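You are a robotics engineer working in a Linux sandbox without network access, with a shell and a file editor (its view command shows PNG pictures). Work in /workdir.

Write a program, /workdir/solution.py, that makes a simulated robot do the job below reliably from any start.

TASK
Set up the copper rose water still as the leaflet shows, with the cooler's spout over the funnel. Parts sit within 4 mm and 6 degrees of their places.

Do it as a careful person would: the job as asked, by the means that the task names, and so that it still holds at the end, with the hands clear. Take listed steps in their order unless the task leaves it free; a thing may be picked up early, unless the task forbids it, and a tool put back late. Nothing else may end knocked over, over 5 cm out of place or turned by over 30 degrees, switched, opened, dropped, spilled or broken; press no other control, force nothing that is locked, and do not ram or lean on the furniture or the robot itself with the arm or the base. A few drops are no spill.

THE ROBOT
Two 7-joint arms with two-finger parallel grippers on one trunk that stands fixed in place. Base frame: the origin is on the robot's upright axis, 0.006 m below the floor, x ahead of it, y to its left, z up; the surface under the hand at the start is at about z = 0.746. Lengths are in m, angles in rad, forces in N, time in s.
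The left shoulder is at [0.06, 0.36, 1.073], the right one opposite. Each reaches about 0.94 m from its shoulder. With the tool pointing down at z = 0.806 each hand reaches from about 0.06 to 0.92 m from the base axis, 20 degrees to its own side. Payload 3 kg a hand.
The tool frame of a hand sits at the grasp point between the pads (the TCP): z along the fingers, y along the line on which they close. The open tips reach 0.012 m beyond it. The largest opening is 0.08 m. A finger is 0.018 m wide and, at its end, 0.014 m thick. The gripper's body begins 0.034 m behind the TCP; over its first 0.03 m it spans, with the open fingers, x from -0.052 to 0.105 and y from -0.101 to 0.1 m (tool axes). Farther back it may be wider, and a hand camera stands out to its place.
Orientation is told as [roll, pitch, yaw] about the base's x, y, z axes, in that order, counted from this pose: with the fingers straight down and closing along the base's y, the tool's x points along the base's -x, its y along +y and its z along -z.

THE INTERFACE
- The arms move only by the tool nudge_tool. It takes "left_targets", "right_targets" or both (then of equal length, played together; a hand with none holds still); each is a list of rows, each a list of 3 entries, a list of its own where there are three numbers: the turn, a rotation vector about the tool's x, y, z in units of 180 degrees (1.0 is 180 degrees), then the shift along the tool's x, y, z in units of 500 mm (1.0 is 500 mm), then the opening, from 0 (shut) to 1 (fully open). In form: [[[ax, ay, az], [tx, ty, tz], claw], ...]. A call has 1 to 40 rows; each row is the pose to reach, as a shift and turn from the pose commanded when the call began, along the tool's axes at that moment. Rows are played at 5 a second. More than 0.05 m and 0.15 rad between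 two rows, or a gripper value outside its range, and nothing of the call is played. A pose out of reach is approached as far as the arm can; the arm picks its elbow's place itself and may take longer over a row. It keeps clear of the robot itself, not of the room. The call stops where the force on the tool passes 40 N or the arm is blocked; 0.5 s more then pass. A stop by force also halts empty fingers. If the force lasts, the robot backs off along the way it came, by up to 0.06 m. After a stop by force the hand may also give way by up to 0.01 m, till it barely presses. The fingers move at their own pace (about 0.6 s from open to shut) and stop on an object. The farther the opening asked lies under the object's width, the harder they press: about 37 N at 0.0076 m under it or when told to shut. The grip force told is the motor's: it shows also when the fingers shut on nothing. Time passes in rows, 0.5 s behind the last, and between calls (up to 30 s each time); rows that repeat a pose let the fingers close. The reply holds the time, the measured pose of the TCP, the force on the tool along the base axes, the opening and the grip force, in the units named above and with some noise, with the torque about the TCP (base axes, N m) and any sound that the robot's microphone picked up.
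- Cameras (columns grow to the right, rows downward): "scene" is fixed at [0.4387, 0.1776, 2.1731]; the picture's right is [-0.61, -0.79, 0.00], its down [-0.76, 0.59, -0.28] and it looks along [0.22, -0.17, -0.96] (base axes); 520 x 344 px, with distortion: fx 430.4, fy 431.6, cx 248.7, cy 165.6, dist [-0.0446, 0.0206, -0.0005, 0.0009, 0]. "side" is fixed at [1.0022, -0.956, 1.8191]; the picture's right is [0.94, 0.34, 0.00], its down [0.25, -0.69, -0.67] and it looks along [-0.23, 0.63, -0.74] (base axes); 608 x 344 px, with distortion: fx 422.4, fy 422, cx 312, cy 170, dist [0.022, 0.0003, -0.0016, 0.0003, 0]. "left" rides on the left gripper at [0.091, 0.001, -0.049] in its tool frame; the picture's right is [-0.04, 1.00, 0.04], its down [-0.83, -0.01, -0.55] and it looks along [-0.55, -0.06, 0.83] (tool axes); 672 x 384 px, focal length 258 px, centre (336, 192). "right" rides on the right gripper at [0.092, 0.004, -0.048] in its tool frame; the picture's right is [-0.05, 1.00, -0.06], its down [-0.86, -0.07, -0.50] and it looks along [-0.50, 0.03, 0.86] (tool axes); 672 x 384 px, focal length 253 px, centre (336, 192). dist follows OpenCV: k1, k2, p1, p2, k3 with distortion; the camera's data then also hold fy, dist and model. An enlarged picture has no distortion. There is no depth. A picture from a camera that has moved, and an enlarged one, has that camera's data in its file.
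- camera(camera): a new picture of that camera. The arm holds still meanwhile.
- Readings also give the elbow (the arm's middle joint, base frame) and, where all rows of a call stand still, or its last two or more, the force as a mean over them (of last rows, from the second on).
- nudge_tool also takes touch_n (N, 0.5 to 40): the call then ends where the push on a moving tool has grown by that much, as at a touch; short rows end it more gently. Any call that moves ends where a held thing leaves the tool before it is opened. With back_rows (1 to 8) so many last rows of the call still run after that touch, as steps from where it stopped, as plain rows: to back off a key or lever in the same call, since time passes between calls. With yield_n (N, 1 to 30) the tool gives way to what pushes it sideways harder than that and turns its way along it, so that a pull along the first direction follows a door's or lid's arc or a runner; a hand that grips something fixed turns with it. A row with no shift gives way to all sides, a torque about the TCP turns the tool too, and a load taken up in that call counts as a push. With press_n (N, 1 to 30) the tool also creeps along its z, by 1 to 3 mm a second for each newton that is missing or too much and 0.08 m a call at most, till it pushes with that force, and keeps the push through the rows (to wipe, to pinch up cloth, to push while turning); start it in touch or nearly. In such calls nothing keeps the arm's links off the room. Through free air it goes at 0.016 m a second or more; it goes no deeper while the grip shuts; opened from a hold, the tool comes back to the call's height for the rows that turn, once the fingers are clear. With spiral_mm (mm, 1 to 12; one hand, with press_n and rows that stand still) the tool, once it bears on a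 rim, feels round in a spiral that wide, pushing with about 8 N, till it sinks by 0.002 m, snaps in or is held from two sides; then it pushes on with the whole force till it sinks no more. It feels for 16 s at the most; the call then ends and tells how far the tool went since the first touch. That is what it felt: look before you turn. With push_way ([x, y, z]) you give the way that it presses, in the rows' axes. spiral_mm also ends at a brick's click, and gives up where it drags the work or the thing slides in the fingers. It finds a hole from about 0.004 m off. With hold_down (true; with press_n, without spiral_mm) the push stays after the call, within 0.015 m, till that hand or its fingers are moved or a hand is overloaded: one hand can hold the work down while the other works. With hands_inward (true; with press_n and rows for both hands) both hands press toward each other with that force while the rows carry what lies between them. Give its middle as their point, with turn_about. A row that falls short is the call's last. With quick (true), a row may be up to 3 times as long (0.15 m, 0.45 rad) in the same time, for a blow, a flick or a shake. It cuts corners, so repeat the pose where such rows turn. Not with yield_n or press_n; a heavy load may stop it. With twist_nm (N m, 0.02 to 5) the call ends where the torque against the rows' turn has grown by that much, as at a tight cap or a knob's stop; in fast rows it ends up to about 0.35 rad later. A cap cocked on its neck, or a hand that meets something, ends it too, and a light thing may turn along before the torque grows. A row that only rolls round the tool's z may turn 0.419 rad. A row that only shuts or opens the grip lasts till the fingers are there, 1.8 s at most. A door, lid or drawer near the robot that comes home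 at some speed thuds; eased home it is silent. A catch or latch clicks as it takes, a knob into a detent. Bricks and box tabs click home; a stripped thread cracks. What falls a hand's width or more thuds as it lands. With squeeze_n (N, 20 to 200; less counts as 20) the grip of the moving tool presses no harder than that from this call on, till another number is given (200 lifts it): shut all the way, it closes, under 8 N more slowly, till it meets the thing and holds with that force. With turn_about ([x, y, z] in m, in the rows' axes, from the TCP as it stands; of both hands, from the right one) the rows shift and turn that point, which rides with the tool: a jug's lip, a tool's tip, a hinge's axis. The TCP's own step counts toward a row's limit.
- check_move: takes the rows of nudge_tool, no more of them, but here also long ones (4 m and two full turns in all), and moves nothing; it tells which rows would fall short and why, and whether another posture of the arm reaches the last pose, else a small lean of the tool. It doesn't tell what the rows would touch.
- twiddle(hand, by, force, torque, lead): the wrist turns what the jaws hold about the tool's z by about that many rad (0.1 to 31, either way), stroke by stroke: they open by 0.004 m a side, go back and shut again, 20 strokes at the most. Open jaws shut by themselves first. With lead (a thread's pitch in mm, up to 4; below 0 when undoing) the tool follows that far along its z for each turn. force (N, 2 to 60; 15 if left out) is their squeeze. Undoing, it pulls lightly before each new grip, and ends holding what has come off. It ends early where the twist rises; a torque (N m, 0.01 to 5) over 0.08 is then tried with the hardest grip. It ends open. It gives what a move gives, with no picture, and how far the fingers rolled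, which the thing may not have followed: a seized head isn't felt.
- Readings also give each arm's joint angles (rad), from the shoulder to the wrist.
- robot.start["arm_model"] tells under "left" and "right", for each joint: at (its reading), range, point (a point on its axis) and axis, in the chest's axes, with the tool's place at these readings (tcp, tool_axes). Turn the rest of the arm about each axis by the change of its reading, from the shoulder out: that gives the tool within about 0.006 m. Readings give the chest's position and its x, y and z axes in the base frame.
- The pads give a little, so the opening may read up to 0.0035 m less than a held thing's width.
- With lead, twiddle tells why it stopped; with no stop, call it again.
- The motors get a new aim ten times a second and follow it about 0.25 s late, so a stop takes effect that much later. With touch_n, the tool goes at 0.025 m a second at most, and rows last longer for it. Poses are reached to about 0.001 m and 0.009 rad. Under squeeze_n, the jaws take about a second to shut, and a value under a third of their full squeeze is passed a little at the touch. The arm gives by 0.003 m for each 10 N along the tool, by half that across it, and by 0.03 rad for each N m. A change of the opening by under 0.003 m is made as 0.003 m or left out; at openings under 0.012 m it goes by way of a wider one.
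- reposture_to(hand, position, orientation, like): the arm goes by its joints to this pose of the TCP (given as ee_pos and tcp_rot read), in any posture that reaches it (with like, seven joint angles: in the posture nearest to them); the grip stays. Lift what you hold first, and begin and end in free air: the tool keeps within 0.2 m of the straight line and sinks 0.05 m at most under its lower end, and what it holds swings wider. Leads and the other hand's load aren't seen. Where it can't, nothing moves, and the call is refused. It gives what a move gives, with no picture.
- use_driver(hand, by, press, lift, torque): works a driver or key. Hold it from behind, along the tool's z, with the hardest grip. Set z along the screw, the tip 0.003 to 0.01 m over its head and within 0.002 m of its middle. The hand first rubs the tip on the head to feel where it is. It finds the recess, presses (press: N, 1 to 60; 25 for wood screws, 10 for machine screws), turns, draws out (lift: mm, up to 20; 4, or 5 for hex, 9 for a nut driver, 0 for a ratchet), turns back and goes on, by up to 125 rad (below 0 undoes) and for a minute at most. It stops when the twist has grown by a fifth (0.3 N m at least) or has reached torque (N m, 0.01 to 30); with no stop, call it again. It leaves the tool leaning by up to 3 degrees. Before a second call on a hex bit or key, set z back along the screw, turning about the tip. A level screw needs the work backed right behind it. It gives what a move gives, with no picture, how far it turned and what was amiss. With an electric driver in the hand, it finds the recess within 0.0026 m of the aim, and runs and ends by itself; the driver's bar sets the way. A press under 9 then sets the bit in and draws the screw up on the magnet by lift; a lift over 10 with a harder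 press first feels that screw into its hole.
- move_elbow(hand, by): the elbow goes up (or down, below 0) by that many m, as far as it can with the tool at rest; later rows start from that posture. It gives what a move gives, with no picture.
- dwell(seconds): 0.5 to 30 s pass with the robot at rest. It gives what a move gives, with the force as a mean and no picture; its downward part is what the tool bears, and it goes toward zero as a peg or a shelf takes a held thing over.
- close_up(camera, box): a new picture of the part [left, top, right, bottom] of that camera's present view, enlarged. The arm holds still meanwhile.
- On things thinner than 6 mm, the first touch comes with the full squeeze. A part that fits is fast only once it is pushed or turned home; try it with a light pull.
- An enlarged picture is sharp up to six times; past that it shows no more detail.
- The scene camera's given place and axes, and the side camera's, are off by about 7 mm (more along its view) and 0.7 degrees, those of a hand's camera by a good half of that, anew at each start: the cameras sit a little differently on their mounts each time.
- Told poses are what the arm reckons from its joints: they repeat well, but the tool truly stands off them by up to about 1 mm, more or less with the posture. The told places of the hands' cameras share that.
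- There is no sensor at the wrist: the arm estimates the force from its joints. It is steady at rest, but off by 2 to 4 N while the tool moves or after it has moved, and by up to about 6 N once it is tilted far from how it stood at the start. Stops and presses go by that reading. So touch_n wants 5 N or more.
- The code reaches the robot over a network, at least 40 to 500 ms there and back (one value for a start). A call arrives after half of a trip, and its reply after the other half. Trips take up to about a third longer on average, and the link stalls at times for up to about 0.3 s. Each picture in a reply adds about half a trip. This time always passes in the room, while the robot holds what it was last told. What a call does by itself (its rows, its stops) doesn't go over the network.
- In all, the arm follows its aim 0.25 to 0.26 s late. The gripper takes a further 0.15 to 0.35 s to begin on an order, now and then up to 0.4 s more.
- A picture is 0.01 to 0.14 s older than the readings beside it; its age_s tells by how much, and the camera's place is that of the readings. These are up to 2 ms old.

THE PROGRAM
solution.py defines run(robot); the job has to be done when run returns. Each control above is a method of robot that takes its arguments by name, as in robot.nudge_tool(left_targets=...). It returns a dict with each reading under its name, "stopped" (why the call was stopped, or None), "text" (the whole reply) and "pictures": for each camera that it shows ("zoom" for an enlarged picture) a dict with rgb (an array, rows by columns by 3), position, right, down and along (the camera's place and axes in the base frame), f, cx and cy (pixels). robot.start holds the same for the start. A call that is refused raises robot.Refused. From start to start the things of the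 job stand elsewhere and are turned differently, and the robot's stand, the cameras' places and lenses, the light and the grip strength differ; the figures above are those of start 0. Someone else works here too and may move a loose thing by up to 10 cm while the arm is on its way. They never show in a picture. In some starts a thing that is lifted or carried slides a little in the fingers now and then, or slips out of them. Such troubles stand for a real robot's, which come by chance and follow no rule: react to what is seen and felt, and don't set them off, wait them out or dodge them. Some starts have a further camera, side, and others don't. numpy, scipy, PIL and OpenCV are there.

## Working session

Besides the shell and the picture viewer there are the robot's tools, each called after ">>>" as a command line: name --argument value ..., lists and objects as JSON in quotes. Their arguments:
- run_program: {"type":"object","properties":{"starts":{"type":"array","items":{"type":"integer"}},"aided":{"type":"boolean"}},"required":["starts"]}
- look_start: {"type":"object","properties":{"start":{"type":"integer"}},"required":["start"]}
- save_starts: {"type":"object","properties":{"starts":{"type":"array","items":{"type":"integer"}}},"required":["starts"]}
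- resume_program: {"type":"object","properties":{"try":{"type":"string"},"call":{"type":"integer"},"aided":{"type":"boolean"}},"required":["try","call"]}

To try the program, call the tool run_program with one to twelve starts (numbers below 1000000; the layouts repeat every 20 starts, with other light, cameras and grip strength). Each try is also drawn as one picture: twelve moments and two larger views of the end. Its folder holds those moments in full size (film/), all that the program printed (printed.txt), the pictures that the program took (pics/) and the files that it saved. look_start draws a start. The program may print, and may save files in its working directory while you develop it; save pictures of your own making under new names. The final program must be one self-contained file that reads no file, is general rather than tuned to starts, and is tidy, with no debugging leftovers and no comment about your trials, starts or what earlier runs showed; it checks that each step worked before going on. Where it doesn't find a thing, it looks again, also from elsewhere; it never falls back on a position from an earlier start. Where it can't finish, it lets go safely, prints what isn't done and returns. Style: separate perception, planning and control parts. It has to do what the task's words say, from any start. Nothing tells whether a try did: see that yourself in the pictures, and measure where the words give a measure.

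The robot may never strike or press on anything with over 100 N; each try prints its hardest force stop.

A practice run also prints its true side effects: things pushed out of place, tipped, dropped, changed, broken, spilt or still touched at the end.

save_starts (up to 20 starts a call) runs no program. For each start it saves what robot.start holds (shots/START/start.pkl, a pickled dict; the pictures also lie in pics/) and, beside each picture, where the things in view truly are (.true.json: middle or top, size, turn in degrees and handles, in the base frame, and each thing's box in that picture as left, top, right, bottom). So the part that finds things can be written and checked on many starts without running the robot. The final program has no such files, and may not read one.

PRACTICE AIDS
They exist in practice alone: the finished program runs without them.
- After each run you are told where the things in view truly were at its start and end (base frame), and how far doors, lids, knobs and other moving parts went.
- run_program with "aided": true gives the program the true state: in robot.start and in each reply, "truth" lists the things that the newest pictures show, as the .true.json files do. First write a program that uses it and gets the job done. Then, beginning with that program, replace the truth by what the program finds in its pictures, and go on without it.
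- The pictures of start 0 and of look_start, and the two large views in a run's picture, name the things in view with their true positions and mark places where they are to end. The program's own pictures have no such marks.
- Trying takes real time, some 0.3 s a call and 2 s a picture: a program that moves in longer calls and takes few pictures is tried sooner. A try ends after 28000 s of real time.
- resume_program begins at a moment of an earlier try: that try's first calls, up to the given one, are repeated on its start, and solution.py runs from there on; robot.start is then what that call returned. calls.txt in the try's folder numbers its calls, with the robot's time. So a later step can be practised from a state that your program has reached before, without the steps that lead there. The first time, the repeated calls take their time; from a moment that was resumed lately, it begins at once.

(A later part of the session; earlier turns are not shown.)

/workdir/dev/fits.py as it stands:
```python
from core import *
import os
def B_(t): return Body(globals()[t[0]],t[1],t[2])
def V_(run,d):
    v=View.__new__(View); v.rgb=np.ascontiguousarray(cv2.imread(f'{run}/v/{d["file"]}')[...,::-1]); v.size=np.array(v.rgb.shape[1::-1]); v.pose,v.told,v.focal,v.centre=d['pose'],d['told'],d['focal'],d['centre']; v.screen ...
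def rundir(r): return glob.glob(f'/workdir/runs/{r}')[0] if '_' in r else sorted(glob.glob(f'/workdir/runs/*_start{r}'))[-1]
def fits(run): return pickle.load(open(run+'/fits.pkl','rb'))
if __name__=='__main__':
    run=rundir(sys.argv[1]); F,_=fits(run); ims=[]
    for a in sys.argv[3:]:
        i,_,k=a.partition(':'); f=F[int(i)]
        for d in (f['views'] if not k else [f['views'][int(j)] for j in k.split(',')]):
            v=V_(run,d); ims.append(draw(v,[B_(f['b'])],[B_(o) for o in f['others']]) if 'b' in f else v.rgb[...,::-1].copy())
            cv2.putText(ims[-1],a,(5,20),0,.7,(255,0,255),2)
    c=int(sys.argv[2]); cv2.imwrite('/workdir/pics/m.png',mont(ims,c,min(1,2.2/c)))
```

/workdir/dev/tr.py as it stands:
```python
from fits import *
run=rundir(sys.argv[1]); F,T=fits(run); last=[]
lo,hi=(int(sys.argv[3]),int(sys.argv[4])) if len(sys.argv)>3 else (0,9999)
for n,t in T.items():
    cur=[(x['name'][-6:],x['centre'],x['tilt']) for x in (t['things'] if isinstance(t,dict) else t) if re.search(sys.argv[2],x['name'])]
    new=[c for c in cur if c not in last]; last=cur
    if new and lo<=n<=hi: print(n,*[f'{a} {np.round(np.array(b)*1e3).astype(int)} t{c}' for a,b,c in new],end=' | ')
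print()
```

```bash
cd /workdir && for s in 4 6; do echo "-- $s"; grep -E 'cooler' runs/018_start$s/log.txt | cut -c1-150; done; grep -B3 -A2 'STOP.*force' runs/018_start6/log.txt | cut -c1-200; grep -h elbow runs/018_start*/log.txt | wc -l
```

```text
-- 4
 800 == cooler left hold 0 cost 9.5 pitch,yaw [-12.  -14.7] SPOT [628.9 -93.5 738.9]
 812   fit #108 cooler 1 q 0.76 d [-1.1 -0.9  1.7] at [878.9 324.5 777. ] tilt [0. 0.] yaw 45.1
 814   fit #109 cooler 1 q 0.83 d [-0.4 -0.1 -0.3] at [878.5 324.4 776.7] tilt [0. 0.] yaw 45.5
 816   fit #110 cooler 1 q 0.81 d [-0.4  0.2 -0.4] at [878.2 324.6 776.4] tilt [0. 0.] yaw 45.9
 837   fit #113 cooler 2 q 0.70 d [-0.2  0.9  1.2] at [628.6 -75.7 776.5] tilt [-0.2 -0. ] yaw 89.8
 837   RESULT cooler off [-0.2  0.9  1.2] tilt 0.2 yaw -0.2 q 0.70
 838 == cooler right hold 0 cost 3.7 pitch,yaw [  5.9 -50.1] 
 855   fit #116 cooler 1 q 0.69 d [ 0.2  1.3 -0.6] at [628.8 -74.4 775.9] tilt [-0.2 -0. ] yaw 89.8
 857   fit #117 cooler 1 q 0.72 d [-0.1  0.  -0.6] at [628.7 -74.3 775.3] tilt [-0.2 -0. ] yaw 90.0
 860   fit #118 cooler 1 q 0.74 d [ 0.2 -0.3  0.2] at [629.  -74.6 775.4] tilt [-0.2 -0. ] yaw 89.8
 891   fit #121 cooler 2 q 0.72 d [0.1 0.3 0.1] at [ 817.3 -184.4  889.2] tilt [-0.2 -0. ] yaw -97.3
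 891   RESULT cooler off [0.4 0.3 0.1] tilt 0.2 yaw -0.4 q 0.72
 896   fit #123 cooler 2 q 0.78 d [-0.1 -0.2  0.4] at [ 817.2 -184.5  889.7] tilt [ 0.2 -0.3] yaw -97.5
-- 6
 844 == cooler right hold 0 cost 3.5 pitch,yaw [-6.  34.5] 
 854   fit #109 cooler 1 q 0.86 d [-0.5 -0.4  0.1] at [ 789.1 -306.6  771.1] tilt [0. 0.] yaw -95.1
 857   fit #110 cooler 1 q 0.91 d [-0.3  0.2  0. ] at [ 788.9 -306.4  771.2] tilt [0. 0.] yaw -95.0
 859   fit #111 cooler 1 q 0.93 d [-0.1 -0.1 -0.4] at [ 788.8 -306.5  770.8] tilt [0. 0.] yaw -95.1
 887   fit #114 cooler 2 q 0.75 d [-1.2 -1.   0.2] at [ 809.  -142.8  885.3] tilt [-0. -0.] yaw -83.6
 887   RESULT cooler off [-1.2 -1.   0.2] tilt 0.0 yaw 0.1 q 0.75
 891   fit #116 cooler 2 q 0.84 d [1.1 0.2 0.1] at [ 810.1 -142.6  885.4] tilt [-0.2 -0.3] yaw -82.4
 205      mv c76 t222 r n19  [794.2  -3.3 809.4] [   0.2   11.9 -154. ] F [-1.   0.8 -1.7] w 45.5 q [ 0.2  1.2  0.5  1.  -0.5  0.8 -2.9] 
 206   load #7 q 0.93 rot [-0.  -0.1  0. ] foot [ 0.2  0.  -0.1] tilt [-0. -0.] 
 209      mv c78 t226 r n9 {'touch_n': 7} [794.1  -3.5 788.2] [   0.2   11.9 -154. ] F [0.1 2.8 0.1] w 45.5 q [ 0.2  1.2  0.4  1.  -0.6  0.8 -2.9] 
 211      mv c79 t228 r n12 {'touch_n': 7} [794.8  -3.4 777.4] [   0.2   12.  -154. ] F [-0.8  0.9  0.9] w 45.5 q [ 0.2  1.3  0.4  1.  -0.6  0.8 -2.9] STOP stopped in row 9 (right hand): the force on 
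 211   RELEASE off [-0.4  0.1 -0.5] F [-0.8  0.9  0.9]
 213      mv c80 t230 r n5  [794.3  -3.5 777.4] [   0.2   12.  -154. ] F [-0.7  0.4  0.6] w 56.3 q [ 0.2  1.3  0.4  1.  -0.6  0.8 -2.9] 
--
 265      mv c112 t309 l n4  [845.7   2.1 851.2] [ -0.2  24.1 155.8] F [-0.8 -0.6  1.5] w 11.5 q [ 0.3  1.2  0.3  0.9 -0.3  0.7 -3. ] 
 266   load #15 q 0.94 rot [0.1 0.2 0. ] foot [ 0.8 -0.3  0.6] tilt [ 0.1 -0.3] 
 268      mv c114 t312 l n9 {'touch_n': 7} [844.9   2.8 829.9] [ -0.2  24.1 155.8] F [-0.7  0.1  0.2] w 11.5 q [ 0.3  1.2  0.3  0.9 -0.3  0.6 -3. ] 
 271      mv c115 t315 l n18 {'touch_n': 7} [844.6   2.2 809.4] [  0.   24.3 155.9] F [-0.5 -0.4  2.8] w 11.5 q [ 0.3  1.3  0.2  0.8 -0.3  0.6 -3. ] STOP stopped in row 13 (left hand): the force on th
 271   RELEASE off [0.2 0.4 1.4] F [-0.5 -0.4  2.8]
 274      mv c116 t318 l n5  [844.6   2.1 809.4] [  0.   24.3 155.9] F [-0.6  0.   2.3] w 21.7 q [ 0.3  1.3  0.2  0.8 -0.3  0.6 -3. ] 
--
 305      mv c138 t362 l n18  [764.8  37.5 848.2] [  0.3   0.4 -23.8] F [-1.3 -0.1  1.5] w 11.5 q [ 0.6  1.  -0.2  1.1  0.2  1.1 -0.1] 
 306   load #23 q 0.92 rot [ 0.1  0.1 -0. ] foot [ 0.  -0.1 -0.2] tilt [ 0.  -0.2] 
 308      mv c140 t365 l n9 {'touch_n': 7} [764.   37.1 827.4] [  0.3   0.4 -23.8] F [-0.2 -0.5  2.5] w 11.5 q [ 0.6  1.1 -0.2  1.1  0.2  1.1 -0.1] 
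 311      mv c141 t369 l n18 {'touch_n': 7} [764.1  37.3 805.8] [  0.3   0.4 -23.8] F [ 0.1 -3.3  4. ] w 11.5 q [ 0.6  1.1 -0.2  1.   0.2  1.  -0.1] STOP stopped in row 15 (left hand): the force on th
 311   RELEASE off [-0.3  0.1  0.2] F [ 0.1 -3.3  4. ]
 313      mv c142 t371 l n5  [764.1  37.4 805.8] [  0.3   0.4 -23.8] F [ 0.1 -3.5  3.8] w 21.7 q [ 0.6  1.1 -0.2  1.   0.2  1.  -0.1] 
--
 349      mv c167 t424 r n17  [774.4 -49.5 873.2] [ 0.6 -5.3 35.6] F [-1.6 -0.3 -0.7] w 7.0 q [ 0.2  1.   0.4  1.2 -0.3  1.  -0.1] 
 350   load #31 q 0.96 rot [-0. -0. -0.] foot [ 0.1  0.1 -0.3] tilt [-0.   0.1] 
 353      mv c169 t427 r n9 {'touch_n': 7} [774.6 -49.8 852.5] [ 0.6 -5.3 35.6] F [-1.2 -1.1  0. ] w 7.0 q [ 0.2  1.   0.3  1.2 -0.3  0.9 -0.1] 
 356      mv c170 t430 r n18 {'touch_n': 7} [775.  -49.7 832.1] [ 0.6 -5.3 35.6] F [-1.7  0.7 -0.1] w 7.0 q [ 0.2  1.   0.3  1.2 -0.3  0.9 -0.1] STOP stopped in row 15 (right hand): the force on the t
 356   RELEASE off [ 0.9 -0.5  1.1] F [-1.7  0.7 -0.1]
 358      mv c171 t432 r n5  [774.9 -49.6 832.2] [ 0.6 -5.3 35.6] F [-1.8  0.7  0.2] w 21.0 q [ 0.2  1.   0.3  1.2 -0.3  0.9 -0.1] 
--
 405      mv c204 t501 l n18  [794.9  -3.4 871.2] [  0.  -11.9  16. ] F [-0.1 -0.8 -0.1] w 42.3 q [ 0.5  1.1 -0.1  0.9 -0.1  1.   0.8] 
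 406   load #41 q 0.90 rot [ 0.  -0.   0.1] foot [0.5 0.  0.1] tilt [ 0.2 -0.1] 
 409      mv c206 t504 l n9 {'touch_n': 7} [794.6  -3.3 850. ] [  0.  -11.9  16. ] F [-1.   0.5  1.4] w 42.3 q [ 0.5  1.1 -0.1  0.9 -0.1  1.   0.8] 
 412      mv c207 t508 l n15 {'touch_n': 7} [794.9  -4.1 834.8] [ -0.2 -12.   16. ] F [-0.5 -1.7  0.4] w 42.3 q [ 0.5  1.2 -0.1  0.9 -0.1  0.9  0.8] STOP stopped in row 14 (left hand): the force on th
 412   RELEASE off [ 0.7 -0.3  0.2] F [-0.5 -1.7  0.4]
 413      mv c208 t510 l n5  [794.9  -4.1 834.8] [ -0.2 -12.   16. ] F [-0.5 -1.8  0.7] w 32.5 q [ 0.5  1.2 -0.1  0.9 -0.1  0.9  0.8] 
--
 447      mv c228 t548 l n21  [794.2  -4.  924.9] [  0.  -12.5 -24.3] F [ 1.2 -0.6  0.9] w 56.3 q [ 0.4  1.   0.1  1.  -0.1  0.9  0.1] 
 448   load #49 q 0.83 rot [ 0.  0. -0.] foot [-0.   0.2 -0.1] tilt [-0.  0.] 
 451      mv c230 t551 l n9 {'touch_n': 7} [794.8  -4.1 904.2] [  0.  -12.5 -24.3] F [ 0.6 -0.7  0.2] w 56.3 q [ 0.4  1.   0.1  1.  -0.1  0.9  0.1] 
 456      mv c231 t554 l n15 {'touch_n': 7} [795.   -4.7 888.7] [  0.  -12.3 -24.2] F [ 0.1 -0.2  2.2] w 56.3 q [ 0.4  1.   0.1  1.  -0.1  0.9  0.1] STOP stopped in row 13 (left hand): the force on th
 456   RELEASE off [ 0.3 -0.5  0. ] F [ 0.1 -0.2  2.2]
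 459      mv c232 t556 l n5  [795.   -4.6 888.7] [  0.  -12.3 -24.2] F [ 0.1 -0.3  2.1] w 67.5 q [ 0.4  1.   0.1  1.  -0.1  0.9  0.1] 
--
 558      mv c288 t694 r n20  [794.2  -4.3 958.2] [  -0.6   12.3 -154.3] F [-0.3  1.2 -0.8] w 56.7 q [ 0.2  1.   0.5  1.  -0.4  1.  -3. ] 
 559   load #65 q 0.93 rot [ 0.1 -0.2 -0. ] foot [ 0.1  0.2 -0.5] tilt [-0.2 -0. ] 
 562      mv c290 t697 r n9 {'touch_n': 7} [794.4  -4.3 937.7] [  -0.4   11.8 -154.2] F [ 1.   0.7 -0.9] w 56.7 q [ 0.2  1.   0.5  1.  -0.5  1.  -3. ] 
 568      mv c291 t700 r n15 {'touch_n': 7} [794.5  -4.1 923.4] [  -0.5   11.9 -154.2] F [ 0.7 -0.2  0.3] w 56.7 q [ 0.2  1.   0.5  1.  -0.5  1.  -3. ] STOP stopped in row 12 (right hand): the force o
 568   RELEASE off [0.3 0.1 1.3] F [ 0.7 -0.2  0.3]
 570      mv c292 t702 r n5  [794.5  -4.1 923.3] [  -0.5   11.9 -154.2] F [ 0.5  0.4 -0.1] w 67.5 q [ 0.2  1.   0.5  1.  -0.5  1.  -3. ] 
--
 614   load #73 q 0.95 rot [-0.1 -0.1 -0. ] foot [-0.  -0.3 -0.2] tilt [-0.2  0.3] 
 617      mv c321 t773 l n9 {'touch_n': 7} [793.8  -4.8 998.5] [  0.1  18.  165.5] F [-0.1 -0.9  1.5] w 10.9 q [ 0.3  0.8  0.3  1.1 -0.4  0.9 -2.8] 
 620      mv c322 t777 l n15 {'touch_n': 7} [793.6  -4.5 969.5] [  0.1  18.  165.5] F [0.  0.  0.1] w 10.9 q [ 0.3  0.9  0.3  1.2 -0.4  0.9 -2.7] 
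 624      mv c323 t780 l n14 {'touch_n': 7} [793.9  -4.8 954.7] [  0.1  18.  165.5] F [-0.8  1.2  1.9] w 10.9 q [ 0.3  0.9  0.3  1.2 -0.4  0.8 -2.7] STOP stopped in row 11 (left hand): the force on th
 624   RELEASE off [ 0.1 -0.3  0.4] F [-0.8  1.2  1.9]
 627      mv c324 t782 l n5  [793.4  -4.5 954.8] [  0.1  18.  165.5] F [-0.3  0.8  2. ] w 17.8 q [ 0.3  0.9  0.3  1.2 -0.4  0.8 -2.7] 
--
 679      mv c353 t854 r n4  [ 795.    -5.2 1024. ] [   0.1   12.  -154.1] F [-2.5  0.2  0.4] w 18.9 q [ 0.2  0.9  0.4  0.9 -0.4  1.2 -3. ] 
 680   load #81 q 0.92 rot [-0.1 -0.1 -0. ] foot [ 0.  -0.6  0.2] tilt [-0.3  0.3] 
 682      mv c355 t858 r n9 {'touch_n': 7} [ 794.8   -4.9 1003.1] [   0.1   12.  -154.1] F [ 0.8 -0.7  0.6] w 18.9 q [ 0.2  0.9  0.4  1.  -0.4  1.1 -3. ] 
 688      mv c356 t861 r n15 {'touch_n': 7} [794.9  -4.7 986.9] [  -0.2   12.1 -154.2] F [-0.2  0.7 -0.6] w 18.9 q [ 0.2  0.9  0.4  1.  -0.4  1.1 -3. ] STOP stopped in row 13 (right hand): the force o
 688   RELEASE off [ 0.3 -0.5 -0.3] F [-0.2  0.7 -0.6]
 691      mv c357 t863 r n5  [794.9  -4.5 986.9] [  -0.2   12.1 -154.2] F [-0.5  0.9 -0.6] w 29.7 q [ 0.2  0.9  0.4  1.  -0.4  1.1 -3. ] 
--
 740      mv c384 t932 r n19  [ 814.2 -186.4  829.6] [ -0.1  18.  -83.6] F [-1.2 -0.2 -0.1] w 31.8 q [ 0.5  1.1 -0.5  1.1  0.9  1.2  1.3] 
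 741   load #89 q 0.90 rot [-0.2 -0.1  0. ] foot [ 0.1  0.2 -2.8] tilt [-0.   0.2] NOTE phial slid
 743      mv c386 t935 r n8 {'touch_n': 7} [ 814.7 -186.6  812.3] [ -0.1  18.  -83.6] F [-0.2  0.7  0.3] w 31.8 q [ 0.5  1.1 -0.5  1.   0.9  1.2  1.3] 
 746      mv c387 t937 r n12 {'touch_n': 7} [ 813.8 -187.1  802.1] [ -0.1  18.  -83.6] F [-2.4  0.3  0.8] w 31.8 q [ 0.5  1.2 -0.5  1.   0.9  1.1  1.2] STOP stopped in row 8 (right hand): the force on
 746   RELEASE off [-0.7  0.2  1.2] F [-2.4  0.3  0.8]
 749      mv c388 t939 r n5  [ 813.8 -187.2  802.1] [ -0.1  18.  -83.6] F [-2.5  0.5  0.6] w 42.7 q [ 0.5  1.2 -0.5  1.   0.9  1.1  1.2] 
--
 785      mv c412 t991 r n13  [ 808.9 -125.3  884.2] [  0.3   6.5 125.9] F [-1.3 -0.1 -1.8] w 38.5 q [ 0.3  1.   0.1  1.  -0.2  1.1 -1.8] 
 786   load #97 q 0.84 rot [ 0.  -0.4 -0. ] foot [0.8 0.3 0.2] tilt [-0.5 -0.1] 
 789      mv c414 t994 r n9 {'touch_n': 7} [ 809.1 -125.1  863.6] [  0.7   6.2 126. ] F [-0.3  0.  -0.9] w 38.5 q [ 0.3  1.   0.1  1.  -0.2  1.1 -1.8] 
 795      mv c415 t998 r n17 {'touch_n': 7} [ 808.7 -125.2  842.6] [  0.7   6.2 126. ] F [0.2 0.2 1.8] w 38.5 q [ 0.3  1.1  0.1  1.  -0.2  1.1 -1.8] STOP stopped in row 14 (right hand): the force on t
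 795   RELEASE off [ 0.6  0.3 -0.6] F [0.2 0.2 1.8]
 797      mv c416 t1000 r n5  [ 808.7 -125.1  842.6] [  0.7   6.2 126. ] F [0.5 0.1 2. ] w 48.6 q [ 0.3  1.1  0.1  1.  -0.2  1.1 -1.8] 
--
 829      mv c438 t1044 r n17  [ 814.6 -187.   877.6] [  0.   12.3 -83.7] F [-1.7  0.5 -1.4] w 36.4 q [ 0.4  1.  -0.3  1.1  0.5  1.1  1.4] 
 830   load #105 q 0.88 rot [-0.1 -0.   0. ] foot [ 0.4 -0.1  0.1] tilt [-0.1 -0.1] 
 832      mv c440 t1047 r n9 {'touch_n': 7} [ 813.8 -187.4  856.8] [  0.   12.3 -83.7] F [-1.8 -0.1  1. ] w 36.4 q [ 0.4  1.  -0.3  1.1  0.6  1.1  1.4] 
 837      mv c441 t1050 r n15 {'touch_n': 7} [ 814.6 -187.5  840.6] [  0.   12.3 -83.7] F [-0.5  2.2  1.1] w 36.4 q [ 0.4  1.  -0.3  1.1  0.6  1.1  1.4] STOP stopped in row 12 (right hand): the force 
 837   RELEASE off [ 0.8 -0.4  0.8] F [-0.5  2.2  1.1]
 840      mv c442 t1052 r n5  [ 814.6 -187.3  840.6] [  0.   12.3 -83.7] F [-0.5  2.4  0.4] w 46.2 q [ 0.4  1.  -0.3  1.1  0.6  1.1  1.4] 
--
 868      mv c463 t1091 r n14  [ 807.6 -124.6  941.6] [ 0.1 -5.8 46. ] F [-0.1 -1.  -3.3] w 60.5 q [ 0.4  0.9 -0.1  1.1  0.2  1.1 -0.6] 
 869   load #113 q 0.94 rot [0.  0.1 0.1] foot [-0.3 -0.1  0.1] tilt [0.3 0.1] 
 872      mv c465 t1094 r n9 {'touch_n': 7} [ 807.9 -124.8  920.8] [ 0.1 -5.8 46. ] F [-0.3 -1.3  0.4] w 60.5 q [ 0.4  0.9 -0.1  1.1  0.2  1.  -0.6] 
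 878      mv c466 t1097 r n14 {'touch_n': 7} [ 808.1 -125.   906.8] [ 0.1 -5.8 46.1] F [-0.5  0.2  0.1] w 60.5 q [ 0.4  0.9 -0.1  1.1  0.2  1.  -0.6] STOP stopped in row 12 (right hand): the force on 
 878   RELEASE off [-0.5 -0.4 -0.1] F [-0.5  0.2  0.1]
 881      mv c467 t1098 r n5  [ 808.4 -124.9  907.8] [ 0.1 -5.8 46.1] F [-0.2  0.8  0.6] w 70.3 q [ 0.4  0.9 -0.1  1.1  0.2  1.  -0.6] STOP stopped in row 1 (right hand): the force on the tool passed 
 885      mv c469 t1101 r n10  [ 808.1 -124.9  947.3] [ 0.1 -5.8 46.1] F [-1.3 -1.3 -1.9] w 70.0 q [ 0.4  0.9 -0.1  1.1  0.1  1.1 -0.6] 
 886      mv c470 t1104 r n7  [ 821.  -129.8  996. ] [ 0.1 -5.8 46.1] F [-0.4  1.8  0.1] w 70.0 q [ 0.3  0.9 -0.1  0.9  0.1  1.2 -0.6] 
--
 917   load #121 q 0.73 rot [ 0.2 -0.4  0. ] foot [ 0.4  0.4 -0.2] tilt [-0.7 -0.2] 
 920      mv c489 t1138 r n9 {'touch_n': 7} [ 806.8 -125.8 1006. ] [ 0.1 -6.2 36.2] F [-0.6 -0.5  0.9] w 18.5 q [ 0.3  0.8 -0.1  1.1  0.1  1.2 -0.4] 
 926      mv c490 t1143 r n19 {'touch_n': 7} [ 806.9 -126.1  968.4] [ 0.1 -6.2 36.3] F [-0.8  0.1  0.5] w 18.5 q [ 0.3  0.8 -0.1  1.1  0.1  1.1 -0.4] 
 934      mv c491 t1147 r n19 {'touch_n': 7} [ 807.3 -125.9  944.5] [ 0.1 -6.3 36.2] F [0.2 0.4 0.3] w 18.5 q [ 0.3  0.8 -0.1  1.2  0.1  1.  -0.4] STOP stopped in row 17 (right hand): the force on the
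 934   RELEASE off [ 0.7  0.4 -0.4] F [0.2 0.4 0.3]
 937      mv c492 t1149 r n5  [ 807.3 -125.9  944.5] [ 0.1 -6.3 36.2] F [-0.1  0.6  0. ] w 29.7 q [ 0.3  0.8 -0.1  1.2  0.1  1.1 -0.4] 
--
1012      mv c535 t1245 r n23  [ 799.   -43.8 1071.5] [  0.   30.1 136.1] F [-1.3  0.2  0.8] w 12.6 q [ 0.5  0.8 -0.   0.9 -0.5  1.3 -1.7] 
1013   load #135 q 0.86 rot [-0.1 -0.2 -0. ] foot [0.6 0.1 0.1] tilt [0.  0.2] 
1016      mv c537 t1248 r n9 {'touch_n': 7} [ 798.4  -44.  1050.2] [  0.   30.1 136.1] F [-0.5  1.3 -0.9] w 12.6 q [ 0.5  0.8 -0.   1.  -0.5  1.2 -1.7] 
1024      mv c538 t1251 r n16 {'touch_n': 7} [ 798.7  -43.9 1032.1] [  0.   30.1 136.1] F [ 0.2  0.1 -0.9] w 12.6 q [ 0.5  0.8 -0.   1.  -0.5  1.2 -1.7] STOP stopped in row 13 (right hand): the force 
1024   RELEASE off [ 0.3  0.1 -0.8] F [ 0.2  0.1 -0.9]
1028      mv c539 t1253 r n5  [ 798.7  -43.9 1032.1] [  0.   30.1 136.1] F [ 0.3 -0.1 -1.4] w 23.8 q [ 0.5  0.8 -0.   1.  -0.5  1.2 -1.7] 
--
1066      mv c563 t1306 r n21  [ 799.2  -45.8 1091.2] [  -0.1   16.8 -164. ] F [ 0.4  1.1 -0.1] w 27.6 q [ 0.2  0.7  0.4  1.1 -0.3  1.1 -2.9] 
1067   load #143 q 0.93 rot [-0.4  1.3  0. ] foot [-0.2 -0.1  0.6] tilt [1.3 0.2] 
1070      mv c565 t1310 r n9 {'touch_n': 7} [ 798.7  -45.5 1069.9] [  -0.1   17.9 -164. ] F [ 0.  -0.1 -1.2] w 27.6 q [ 0.2  0.7  0.4  1.2 -0.3  1.  -2.9] 
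1078      mv c566 t1313 r n18 {'touch_n': 7} [ 799.1  -45.4 1049.7] [   0.    18.4 -164. ] F [-1.2  1.9 -0.3] w 27.6 q [ 0.2  0.7  0.4  1.2 -0.3  1.  -2.9] STOP stopped in row 14 (right hand): the for
1086      mv c567 t1316 r n9 {'touch_n': 14} [ 798.2  -45.3 1049.8] [  -0.1   18.5 -164. ] F [-2.   1.3  0.8] w 27.6 q [ 0.2  0.7  0.4  1.2 -0.3  0.9 -2.9] STOP stopped in row 7 (right hand): the forc
1091      mv c568 t1318 r n10  [ 799.1  -45.3 1089.3] [  -0.1   18.5 -164. ] F [-0.7 -1.1 -0.7] w 27.6 q [ 0.2  0.7  0.4  1.1 -0.3  1.  -2.9] 
1092   load #144 q 0.93 rot [ 0.2 -0.7 -0. ] foot [0.7 0.1 0.1] tilt [-1.  -0.5] 
1094      mv c570 t1321 r n6  [ 798.6  -46.  1089.8] [  -0.2   17.4 -164. ] F [-0.5  0.5 -0.2] w 27.6 q [ 0.2  0.7  0.4  1.1 -0.3  1.1 -2.9] 
1095   load #145 q 0.93 rot [ 0.1 -0.2  0. ] foot [ 0.2  0.1 -0.1] tilt [-0.2 -0.3] 
1097      mv c572 t1324 r n9 {'touch_n': 7} [ 798.5  -45.6 1068.4] [   0.    16.9 -163.9] F [-0.9  0.2  1. ] w 27.6 q [ 0.2  0.7  0.4  1.1 -0.3  1.  -2.9] 
1107      mv c573 t1328 r n18 {'touch_n': 7} [ 799.1  -45.9 1049.8] [   0.    17.3 -164. ] F [-1.5  0.2  0.4] w 27.6 q [ 0.2  0.7  0.4  1.2 -0.3  1.  -2.9] STOP stopped in row 14 (right hand): the for
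1116      mv c574 t1330 r n9 {'touch_n': 14} [ 799.5  -44.5 1049.3] [   0.2   17.5 -163.5] F [-0.4 -2.2  1. ] w 27.6 q [ 0.2  0.7  0.4  1.2 -0.3  1.  -2.9] STOP stopped in row 8 (right hand): the forc
1116   RELEASE off [1.5 0.8 2.8] F [-0.4 -2.2  1. ]
1119      mv c575 t1332 r n5  [ 799.4  -44.5 1049.4] [   0.2   17.5 -163.5] F [-0.3 -1.8 -0.2] w 38.8 q [ 0.2  0.7  0.4  1.2 -0.3  1.  -2.9] 
71
```

```bash
cd /workdir && for s in 1 3 6 7; do echo "-- $s"; sed -n '/RESULT pipe/,$p' runs/018_start$s/log.txt | grep -E 'fit.*pipe 2|RELEASE|RESULT|== ' | tail -n 5 | cut -c1-130; done; python dev/tr.py 6 cooler 460 600; grep -h -B1 elbow runs/018_start1/log.txt | grep -o 'q \[.*' | head -12 | paste - -; python dev/fits.py 6 3 114 116 146 > /dev/null
```

```text
-- 1
1003   RESULT pipe off [-0.5 -0.  -0.5] tilt 0.6 yaw -0.1 q 0.88
1004 == thermometer right hold 0 cost 3.7 pitch,yaw [-12.   -0.2] 
1007   fit #142 pipe 2 q 0.90 d [0.1 0.4 0.4] at [ 807.9 -121.2  996.1] tilt [ 0.1 -0.2] yaw -106.2
1045   RELEASE off [ 1.2 -0.7  1.4] F [-3.3 -2.   1.8]
1052   RESULT thermometer off [-0.5 -0.2  1.6] tilt 0.1 yaw -0.0 q 0.86
-- 3
 939   RESULT pipe off [-0.4  0.8 -0.2] tilt 0.8 yaw 0.1 q 0.84
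 939 == thermometer right hold 0 cost 3.9 pitch,yaw [18.  72.9] 
 948   fit #133 pipe 2 q 0.85 d [ 0.5 -0.7  0.3] at [811.1 -50.3 969.8] tilt [ 0.1 -0.4] yaw -103.9
 987   RELEASE off [1.1 0.3 1.6] F [ 2.1  1.6 -1.5]
 994   RESULT thermometer off [ 0.  -0.2  0.1] tilt 0.1 yaw -0.0 q 0.88
-- 6
1032   RESULT pipe off [-0.6 -0.8 -0.9] tilt 0.8 yaw 0.3 q 0.81
1032 == thermometer right hold 0 cost 3.7 pitch,yaw [18.   0.7] 
1037   fit #138 pipe 2 q 0.84 d [0.  0.3 0.3] at [802.3 -65.3 982.7] tilt [0.3 0.8] yaw -83.5
1116   RELEASE off [1.5 0.8 2.8] F [-0.4 -2.2  1. ]
1124   RESULT thermometer off [-1.  -0.7  0.1] tilt 1.1 yaw 0.0 q 0.81
-- 7
1066   fit #150 pipe 2 q 0.79 d [-0.2  0.1  0.2] at [825.5  80.7 991. ] tilt [0.3 0.2] yaw -82.8
1302 == thermometer left hold 0 cost 2.6 pitch,yaw [ 18.4 -18.3] 
1316   fit #165 pipe 2 q 0.84 d [-0.9 -2.2  1.5] at [824.6  78.5 992.5] tilt [0.2 0.2] yaw -83.2
1356   RELEASE off [1.  0.5 2.3] F [1.2 0.  1.5]
1365   RESULT thermometer off [0.7 0.8 1.1] tilt 0.4 yaw 0.0 q 0.88
461 cooler [ 789 -307  801] t0 | 463 cooler [ 811 -142  921] t0 | 465 cooler [ 811 -142  900] t0 | 466 cooler [ 811 -142  886] t0 | 467 cooler [ 813 -143  886] t0 | 
q [ 0.3 -0.6 -0.2  2.6 -0.1  1.1  0.2] 	q [ 0.3 -0.6 -0.2  2.6 -0.1  1.1  0.2] 
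q [ 0.1  0.7 -0.2  1.5 -0.   1.  -1.1] 	q [ 0.2  0.9  0.4  1.5 -0.6  0.5 -2.7] 
q [ 0.3  0.9  0.2  1.5 -0.4  0.5 -2.8] 	q [ 0.1  0.5 -0.5  1.9  0.5  1.1  0.6] 
q [ 0.2  0.8  0.3  1.5 -0.4  0.6 -2.9] 	q [ 0.4 -0.6 -0.3  2.6 -0.2  1.1  0.2] 
q [ 0.5 -0.6 -0.4  2.6 -0.2  1.1  0.3] 	q [ 0.3  0.9 -0.1  1.4 -0.6  0.6 -1.8] 
q [ 0.3  0.7  0.3  1.5 -0.4  0.4 -2.8] 	q [ 0.4  0.6 -0.1  1.7  0.2  1.2  0.2] 
```

View /workdir/pics/m.png

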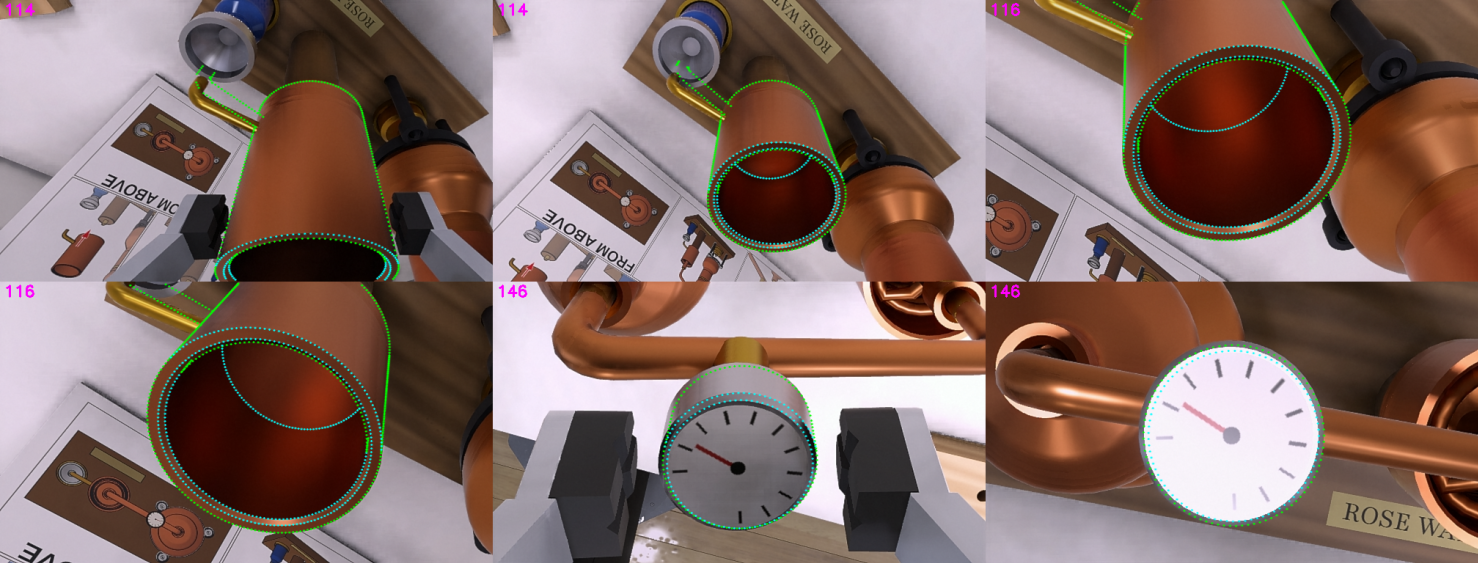

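```bash
cd /workdir && wc -l src/*.py
```

```text
   94 src/00_head.py
  236 src/10_solids.py
  144 src/20_kit.py
  112 src/25_robot.py
  177 src/30_fit.py
  209 src/40_search.py
   36 src/45_calib.py
  170 src/50_scene.py
  354 src/60_plan.py
  115 src/70_arm.py
  357 src/80_job.py
 2004 total
```

```bash
cd /workdir && cat src/00_head.py src/10_solids.py
```

```text
"""Builds the copper rose water still from its loose parts, in the leaflet's order.

The file has four parts: models of the things, perception, planning and control.
Lengths are in metres, except in the tables of dimensions, which are in millimetres.
A pose is a 4 x 4 matrix in the robot's base frame.
"""
import itertools
from collections import Counter
from dataclasses import dataclass, field, replace
from functools import cached_property

import cv2
import numpy as np
from scipy import ndimage
from scipy.spatial.transform import Rotation

MM = 0.001
DEG = np.pi / 180
UP = np.array([0.0, 0.0, 1.0])


class Setback(Exception):
    """Something is not as the plan took it to be."""


def frame(origin=(0, 0, 0), yaw=0.0):
    """The upright pose at origin, turned by yaw."""
    pose = np.eye(4)
    pose[:2, :2] = [[np.cos(yaw), -np.sin(yaw)], [np.sin(yaw), np.cos(yaw)]]
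    pose[:3, 3] = origin
    return pose


def displaced(pose, shift, turn=None):
    """The pose shifted, and turned about its own origin, along the base axes."""
    pose = pose.copy()
    pose[:3, 3] += shift
    if turn is not None:
        pose[:3, :3] = Rotation.from_rotvec(turn).as_matrix() @ pose[:3, :3]
    return pose


def inverse(pose):
    return np.linalg.inv(pose)


def carry(pose, points):
    """Points given in a pose's frame, in the base frame."""
    return np.asarray(points) @ pose[:3, :3].T + pose[:3, 3]


def norm(vectors):
    return np.linalg.norm(vectors, axis=-1)


def unit(vectors):
    return vectors / (norm(vectors)[..., None] + 1e-12)


def angle_between(vectors, others):
    return np.arccos(np.clip(np.sum(unit(vectors) * unit(others), -1), -1, 1))


def wrap(angle, period=2 * np.pi):
    return (angle + period / 2) % period - period / 2


def yaw_of(pose):
    return np.arctan2(pose[1, 0], pose[0, 0])


def tilt_of(pose):
    return np.arccos(np.clip(pose[2, 2], -1, 1))


def grid(*axes):
    """All combinations of the axes' values, one a row."""
    return np.stack(np.meshgrid(*axes, indexing="ij"), -1).reshape(-1, len(axes))


def ramp(value, zero, one):
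    return np.clip((value - zero) / (one - zero), 0, 1)


def spread_over(reach, step):
    """Level shifts on a square grid round zero."""
    steps = np.arange(-round(reach / step), round(reach / step) + 1) * step
    return grid(steps, steps, [0.0])


def difference(pose, other):
    """The distance and the angle between two poses."""
    change = inverse(pose) @ other
    return norm(change[:3, 3]), Rotation.from_matrix(change[:3, :3]).magnitude()
# ======================================================================================
# Models: solids
# ======================================================================================
# Each solid tells the edges that it shows to an eye (points, directions, and whether
# an edge is an outline rather than a crease) and how far points lie outside it.


def line_edge(start, end, step, outline):
    count = max(1, int(norm(end - start) / step + 0.37))
    share = (np.arange(count)[:, None] + 0.5) / count
    return (start + share * (end - start), np.tile(unit(end - start), (count, 1)),
            np.full(count, outline))


def circle_edge(centre, radius, step):
    count = max(10, int(2 * np.pi * radius / step))
    angle = (np.arange(count) + 0.5) * 2 * np.pi / count
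    outward = np.stack([np.cos(angle), np.sin(angle), np.zeros(count)], 1)
    return centre + radius * outward, np.cross(UP, outward), outward


def joined(edges):
    return tuple(np.concatenate(column) for column in zip(*edges))


class Lathe:
    """A turned solid, given by its closed (radius, height) section, anticlockwise."""

    def __init__(self, section, at=(0, 0)):
        self.section = np.array(section, float) * MM
        self.at = np.array([*at, 0.0]) * MM
        radius = self.section[:, 0].max()
        self.low = self.at + [-radius, -radius, self.section[:, 1].min()]
        self.high = self.at + [radius, radius, self.section[:, 1].max()]

    def edges(self, eye, step):
        sides = unit(np.roll(self.section, -1, 0) - self.section)
        toward = eye - self.at
        bearing, away = np.arctan2(toward[1], toward[0]), norm(toward[:2]) + 1e-9
        found = []
        for i, (radius, height) in enumerate(self.section):
            if radius == 0:
                continue
            points, along, outward = circle_edge(self.at + height * UP, radius, step)
            front = [np.sum((eye - points) * (dz * outward - dr * UP), 1) > 0
                     for dr, dz in (sides[i - 1], sides[i])]
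            outline = front[0] != front[1]
            keep = outline | (front[0] & (sides[i - 1] @ sides[i] < 0.74))
            found.append((points[keep], along[keep], outline[keep]))
            dr, dz = sides[i]
            graze = (radius + dr / dz * (toward[2] - height)) / away if abs(dz) > 0.05 else 1
            if abs(graze) < 1:
                ends = self.section[[i, (i + 1) % len(sides)]]
                for angle in bearing + np.arccos(graze) * np.array([-1, 1]):
                    line = self.at + ends @ [[np.cos(angle), np.sin(angle), 0], UP]
                    found.append(line_edge(*line, step, True))
        return joined(found)

    @cached_property
    def _distance_table(self):
        cell, rim = 0.2 * MM, 15
        corners = (self.section - [0, self.low[2]]) / cell + [0, rim]
        solid = np.zeros(corners.max(0).astype(int)[::-1] + rim, np.uint8)
        cv2.fillPoly(solid, [np.round(corners).astype(np.int32)], 1)
        table = ndimage.distance_transform_edt(1 - solid) - ndimage.distance_transform_edt(solid)
        return (table + solid) * cell, cell, rim

    def distance(self, points):
        table, cell, rim = self._distance_table
        column = np.hypot(points[..., 0] - self.at[0], points[..., 1] - self.at[1]) / cell
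        row = (points[..., 2] - self.low[2]) / cell + rim
        i, j = np.clip(row, 0, table.shape[0] - 1), np.minimum(column, table.shape[1] - 1)
        near = table[(i + 0.5).astype(int), (j + 0.5).astype(int)]
        return np.copysign(np.hypot(near, np.hypot(row - i, column - j) * cell), near)


class Block:
    """A block with round holes (x, y, radius) in its top."""

    def __init__(self, low, high, holes=()):
        self.low, self.high = np.array(low, float) * MM, np.array(high, float) * MM
        self.holes = np.array(holes, float) * MM

    def edges(self, eye, step):
        bounds = np.array([self.low, self.high])
        front = np.array([eye < self.low, eye > self.high])
        found = []
        for axis, i, j in itertools.product(range(3), (0, 1), (0, 1)):
            u, v = (axis + 1) % 3, (axis + 2) % 3
            if front[i, u] or front[j, v]:
                line = bounds.copy()
                line[:, u], line[:, v] = bounds[i, u], bounds[j, v]
                found.append(line_edge(*line, step, front[i, u] != front[j, v]))
        for x, y, radius in self.holes:
            points, along, _ = circle_edge(np.array([x, y, self.high[2]]), radius, step)
            found.append((points, along, np.ones(len(points), bool)))
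        return joined(found)

    def distance(self, points):
        beyond = np.maximum(self.low - points, points - self.high)
        return norm(np.maximum(beyond, 0)) + np.minimum(beyond.max(-1), 0)


class Tube:
    """A round tube along a path of (x, z) points."""

    def __init__(self, path, radius):
        self.path = np.insert(np.array(path, float), 1, 0, axis=1) * MM
        self.radius = radius * MM
        self.low = self.path.min(0) - self.radius * (1 - UP)
        self.high = self.path.max(0) + self.radius

    def edges(self, eye, step):
        found = []
        for start, end in zip(self.path, self.path[1:]):
            aside = self.radius * unit(np.cross(end - start, eye - start))
            found += [line_edge(start + s, end + s, step, True) for s in (aside, -aside)]
        return joined(found)

    def distance(self, points):
        gaps = []
        for start, run in zip(self.path, np.diff(self.path, axis=0)):
            share = np.clip((points - start) @ run / (run @ run), 0, 1)
            gaps.append(norm(points - start - share[..., None] * run))
        return np.min(gaps, 0) - self.radius


class Shape:
    """Solids that belong together. The origin is on the upright axis, at the foot.

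    The shape looks alike when turned by its period; a round one has none. When it has
    fallen over, it lies tipped about its x axis by one of the given angles.
    """

    def __init__(self, *solids, colour="warm", period=0, lies=(90,)):
        self.solids, self.colour = solids, colour
        self.period, self.lies = period * DEG, np.multiply(lies, DEG)
        self.low = np.min([solid.low for solid in solids], 0)
        self.high = np.max([solid.high for solid in solids], 0)

    def edges(self, eye, step):
        return joined(solid.edges(eye, step) for solid in self.solids)

    def hides(self, points, eye):
        """Which of the points the shape hides from the eye."""
        hidden = np.zeros(len(points), bool)
        ray = unit(eye - points) + 1e-12
        for solid in self.solids:
            cuts = np.array([(solid.low - points) / ray, (solid.high - points) / ray])
            enter, leave = np.maximum(cuts.min(0).max(1), 0), cuts.max(0).min(1)
            test = np.flatnonzero((leave > enter + 0.3 * MM) & ~hidden)
            depth = enter[test, None] + (leave - enter)[test, None] * np.linspace(0, 1, 48) ** 1.4
            walk = points[test, None] + depth[..., None] * ray[test, None]
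            hidden[test] = (solid.distance(walk) < -0.3 * MM).any(1)
        return hidden

    def distance(self, points):
        return np.min([solid.distance(points) for solid in self.solids], 0)

    @cached_property
    def filling(self):
        """Points in the shape, ordered so that any first few are spread all over it."""
        points = grid(*(np.linspace(a + MM, b - MM, min(int((b - a) / (1.8 * MM)), 61))
                        for a, b in zip(self.low, self.high)))
        points = points[self.distance(points) <= 0]
        chosen, gaps = [], np.full(len(points), np.inf)
        for _ in range(120):
            chosen.append(points[gaps.argmax()])
            gaps = np.minimum(gaps, norm(points - chosen[-1]))
        return np.array(chosen)


@dataclass(frozen=True, eq=False)
class Body:
    """A shape at a pose and a scale."""
    shape: Shape
    pose: np.ndarray
    scale: float = 1.0

    def at(self, pose):
        return replace(self, pose=pose)

    def shifted(self, shift):
        return self.at(displaced(self.pose, shift))

    def turned(self, turn):
        """The body turned about its middle by a rotation vector."""
        return self.at(displaced(frame(self.middle), 0, turn) @ frame(-self.middle) @ self.pose)

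    def tipped(self, angle):
        """The body turned about its x axis, and resting on the same level as before."""
        body = self.turned(angle * self.pose[:3, 0])
        return body.shifted((self.bottom - body.bottom) * UP)

    def outer(self, points):
        return carry(self.pose, np.asarray(points) * self.scale)

    def inner(self, points):
        return (points - self.pose[:3, 3]) @ self.pose[:3, :3] / self.scale

    def distance(self, points):
        return self.shape.distance(self.inner(points)) * self.scale

    @property
    def origin(self):
        return self.pose[:3, 3]

    @property
    def corners(self):
        return self.outer(grid(*zip(self.shape.low, self.shape.high)))

    @property
    def middle(self):
        return self.outer((self.shape.low + self.shape.high) / 2)

    @property
    def filling(self):
        return self.outer(self.shape.filling)

    @property
    def bottom(self):
        """The height of its lowest point."""
        from_afar = self.inner(self.middle + [7.0, 3.0, 0])
        return self.outer(self.shape.edges(from_afar, MM)[0])[:, 2].min()

    @property
    def upright(self):
        return tilt_of(self.pose) < 6 * DEG

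    def visible_edges(self, eye, step, others=()):
        """The edges that an eye sees past the other bodies, in the shape's frame."""
        edges = self.shape.edges(self.inner(eye), step)
        for body in (self, *others):
            hidden = body.shape.hides(body.inner(self.outer(edges[0])), body.inner(eye))
            edges = tuple(column[~hidden] for column in edges)
        return edges
```

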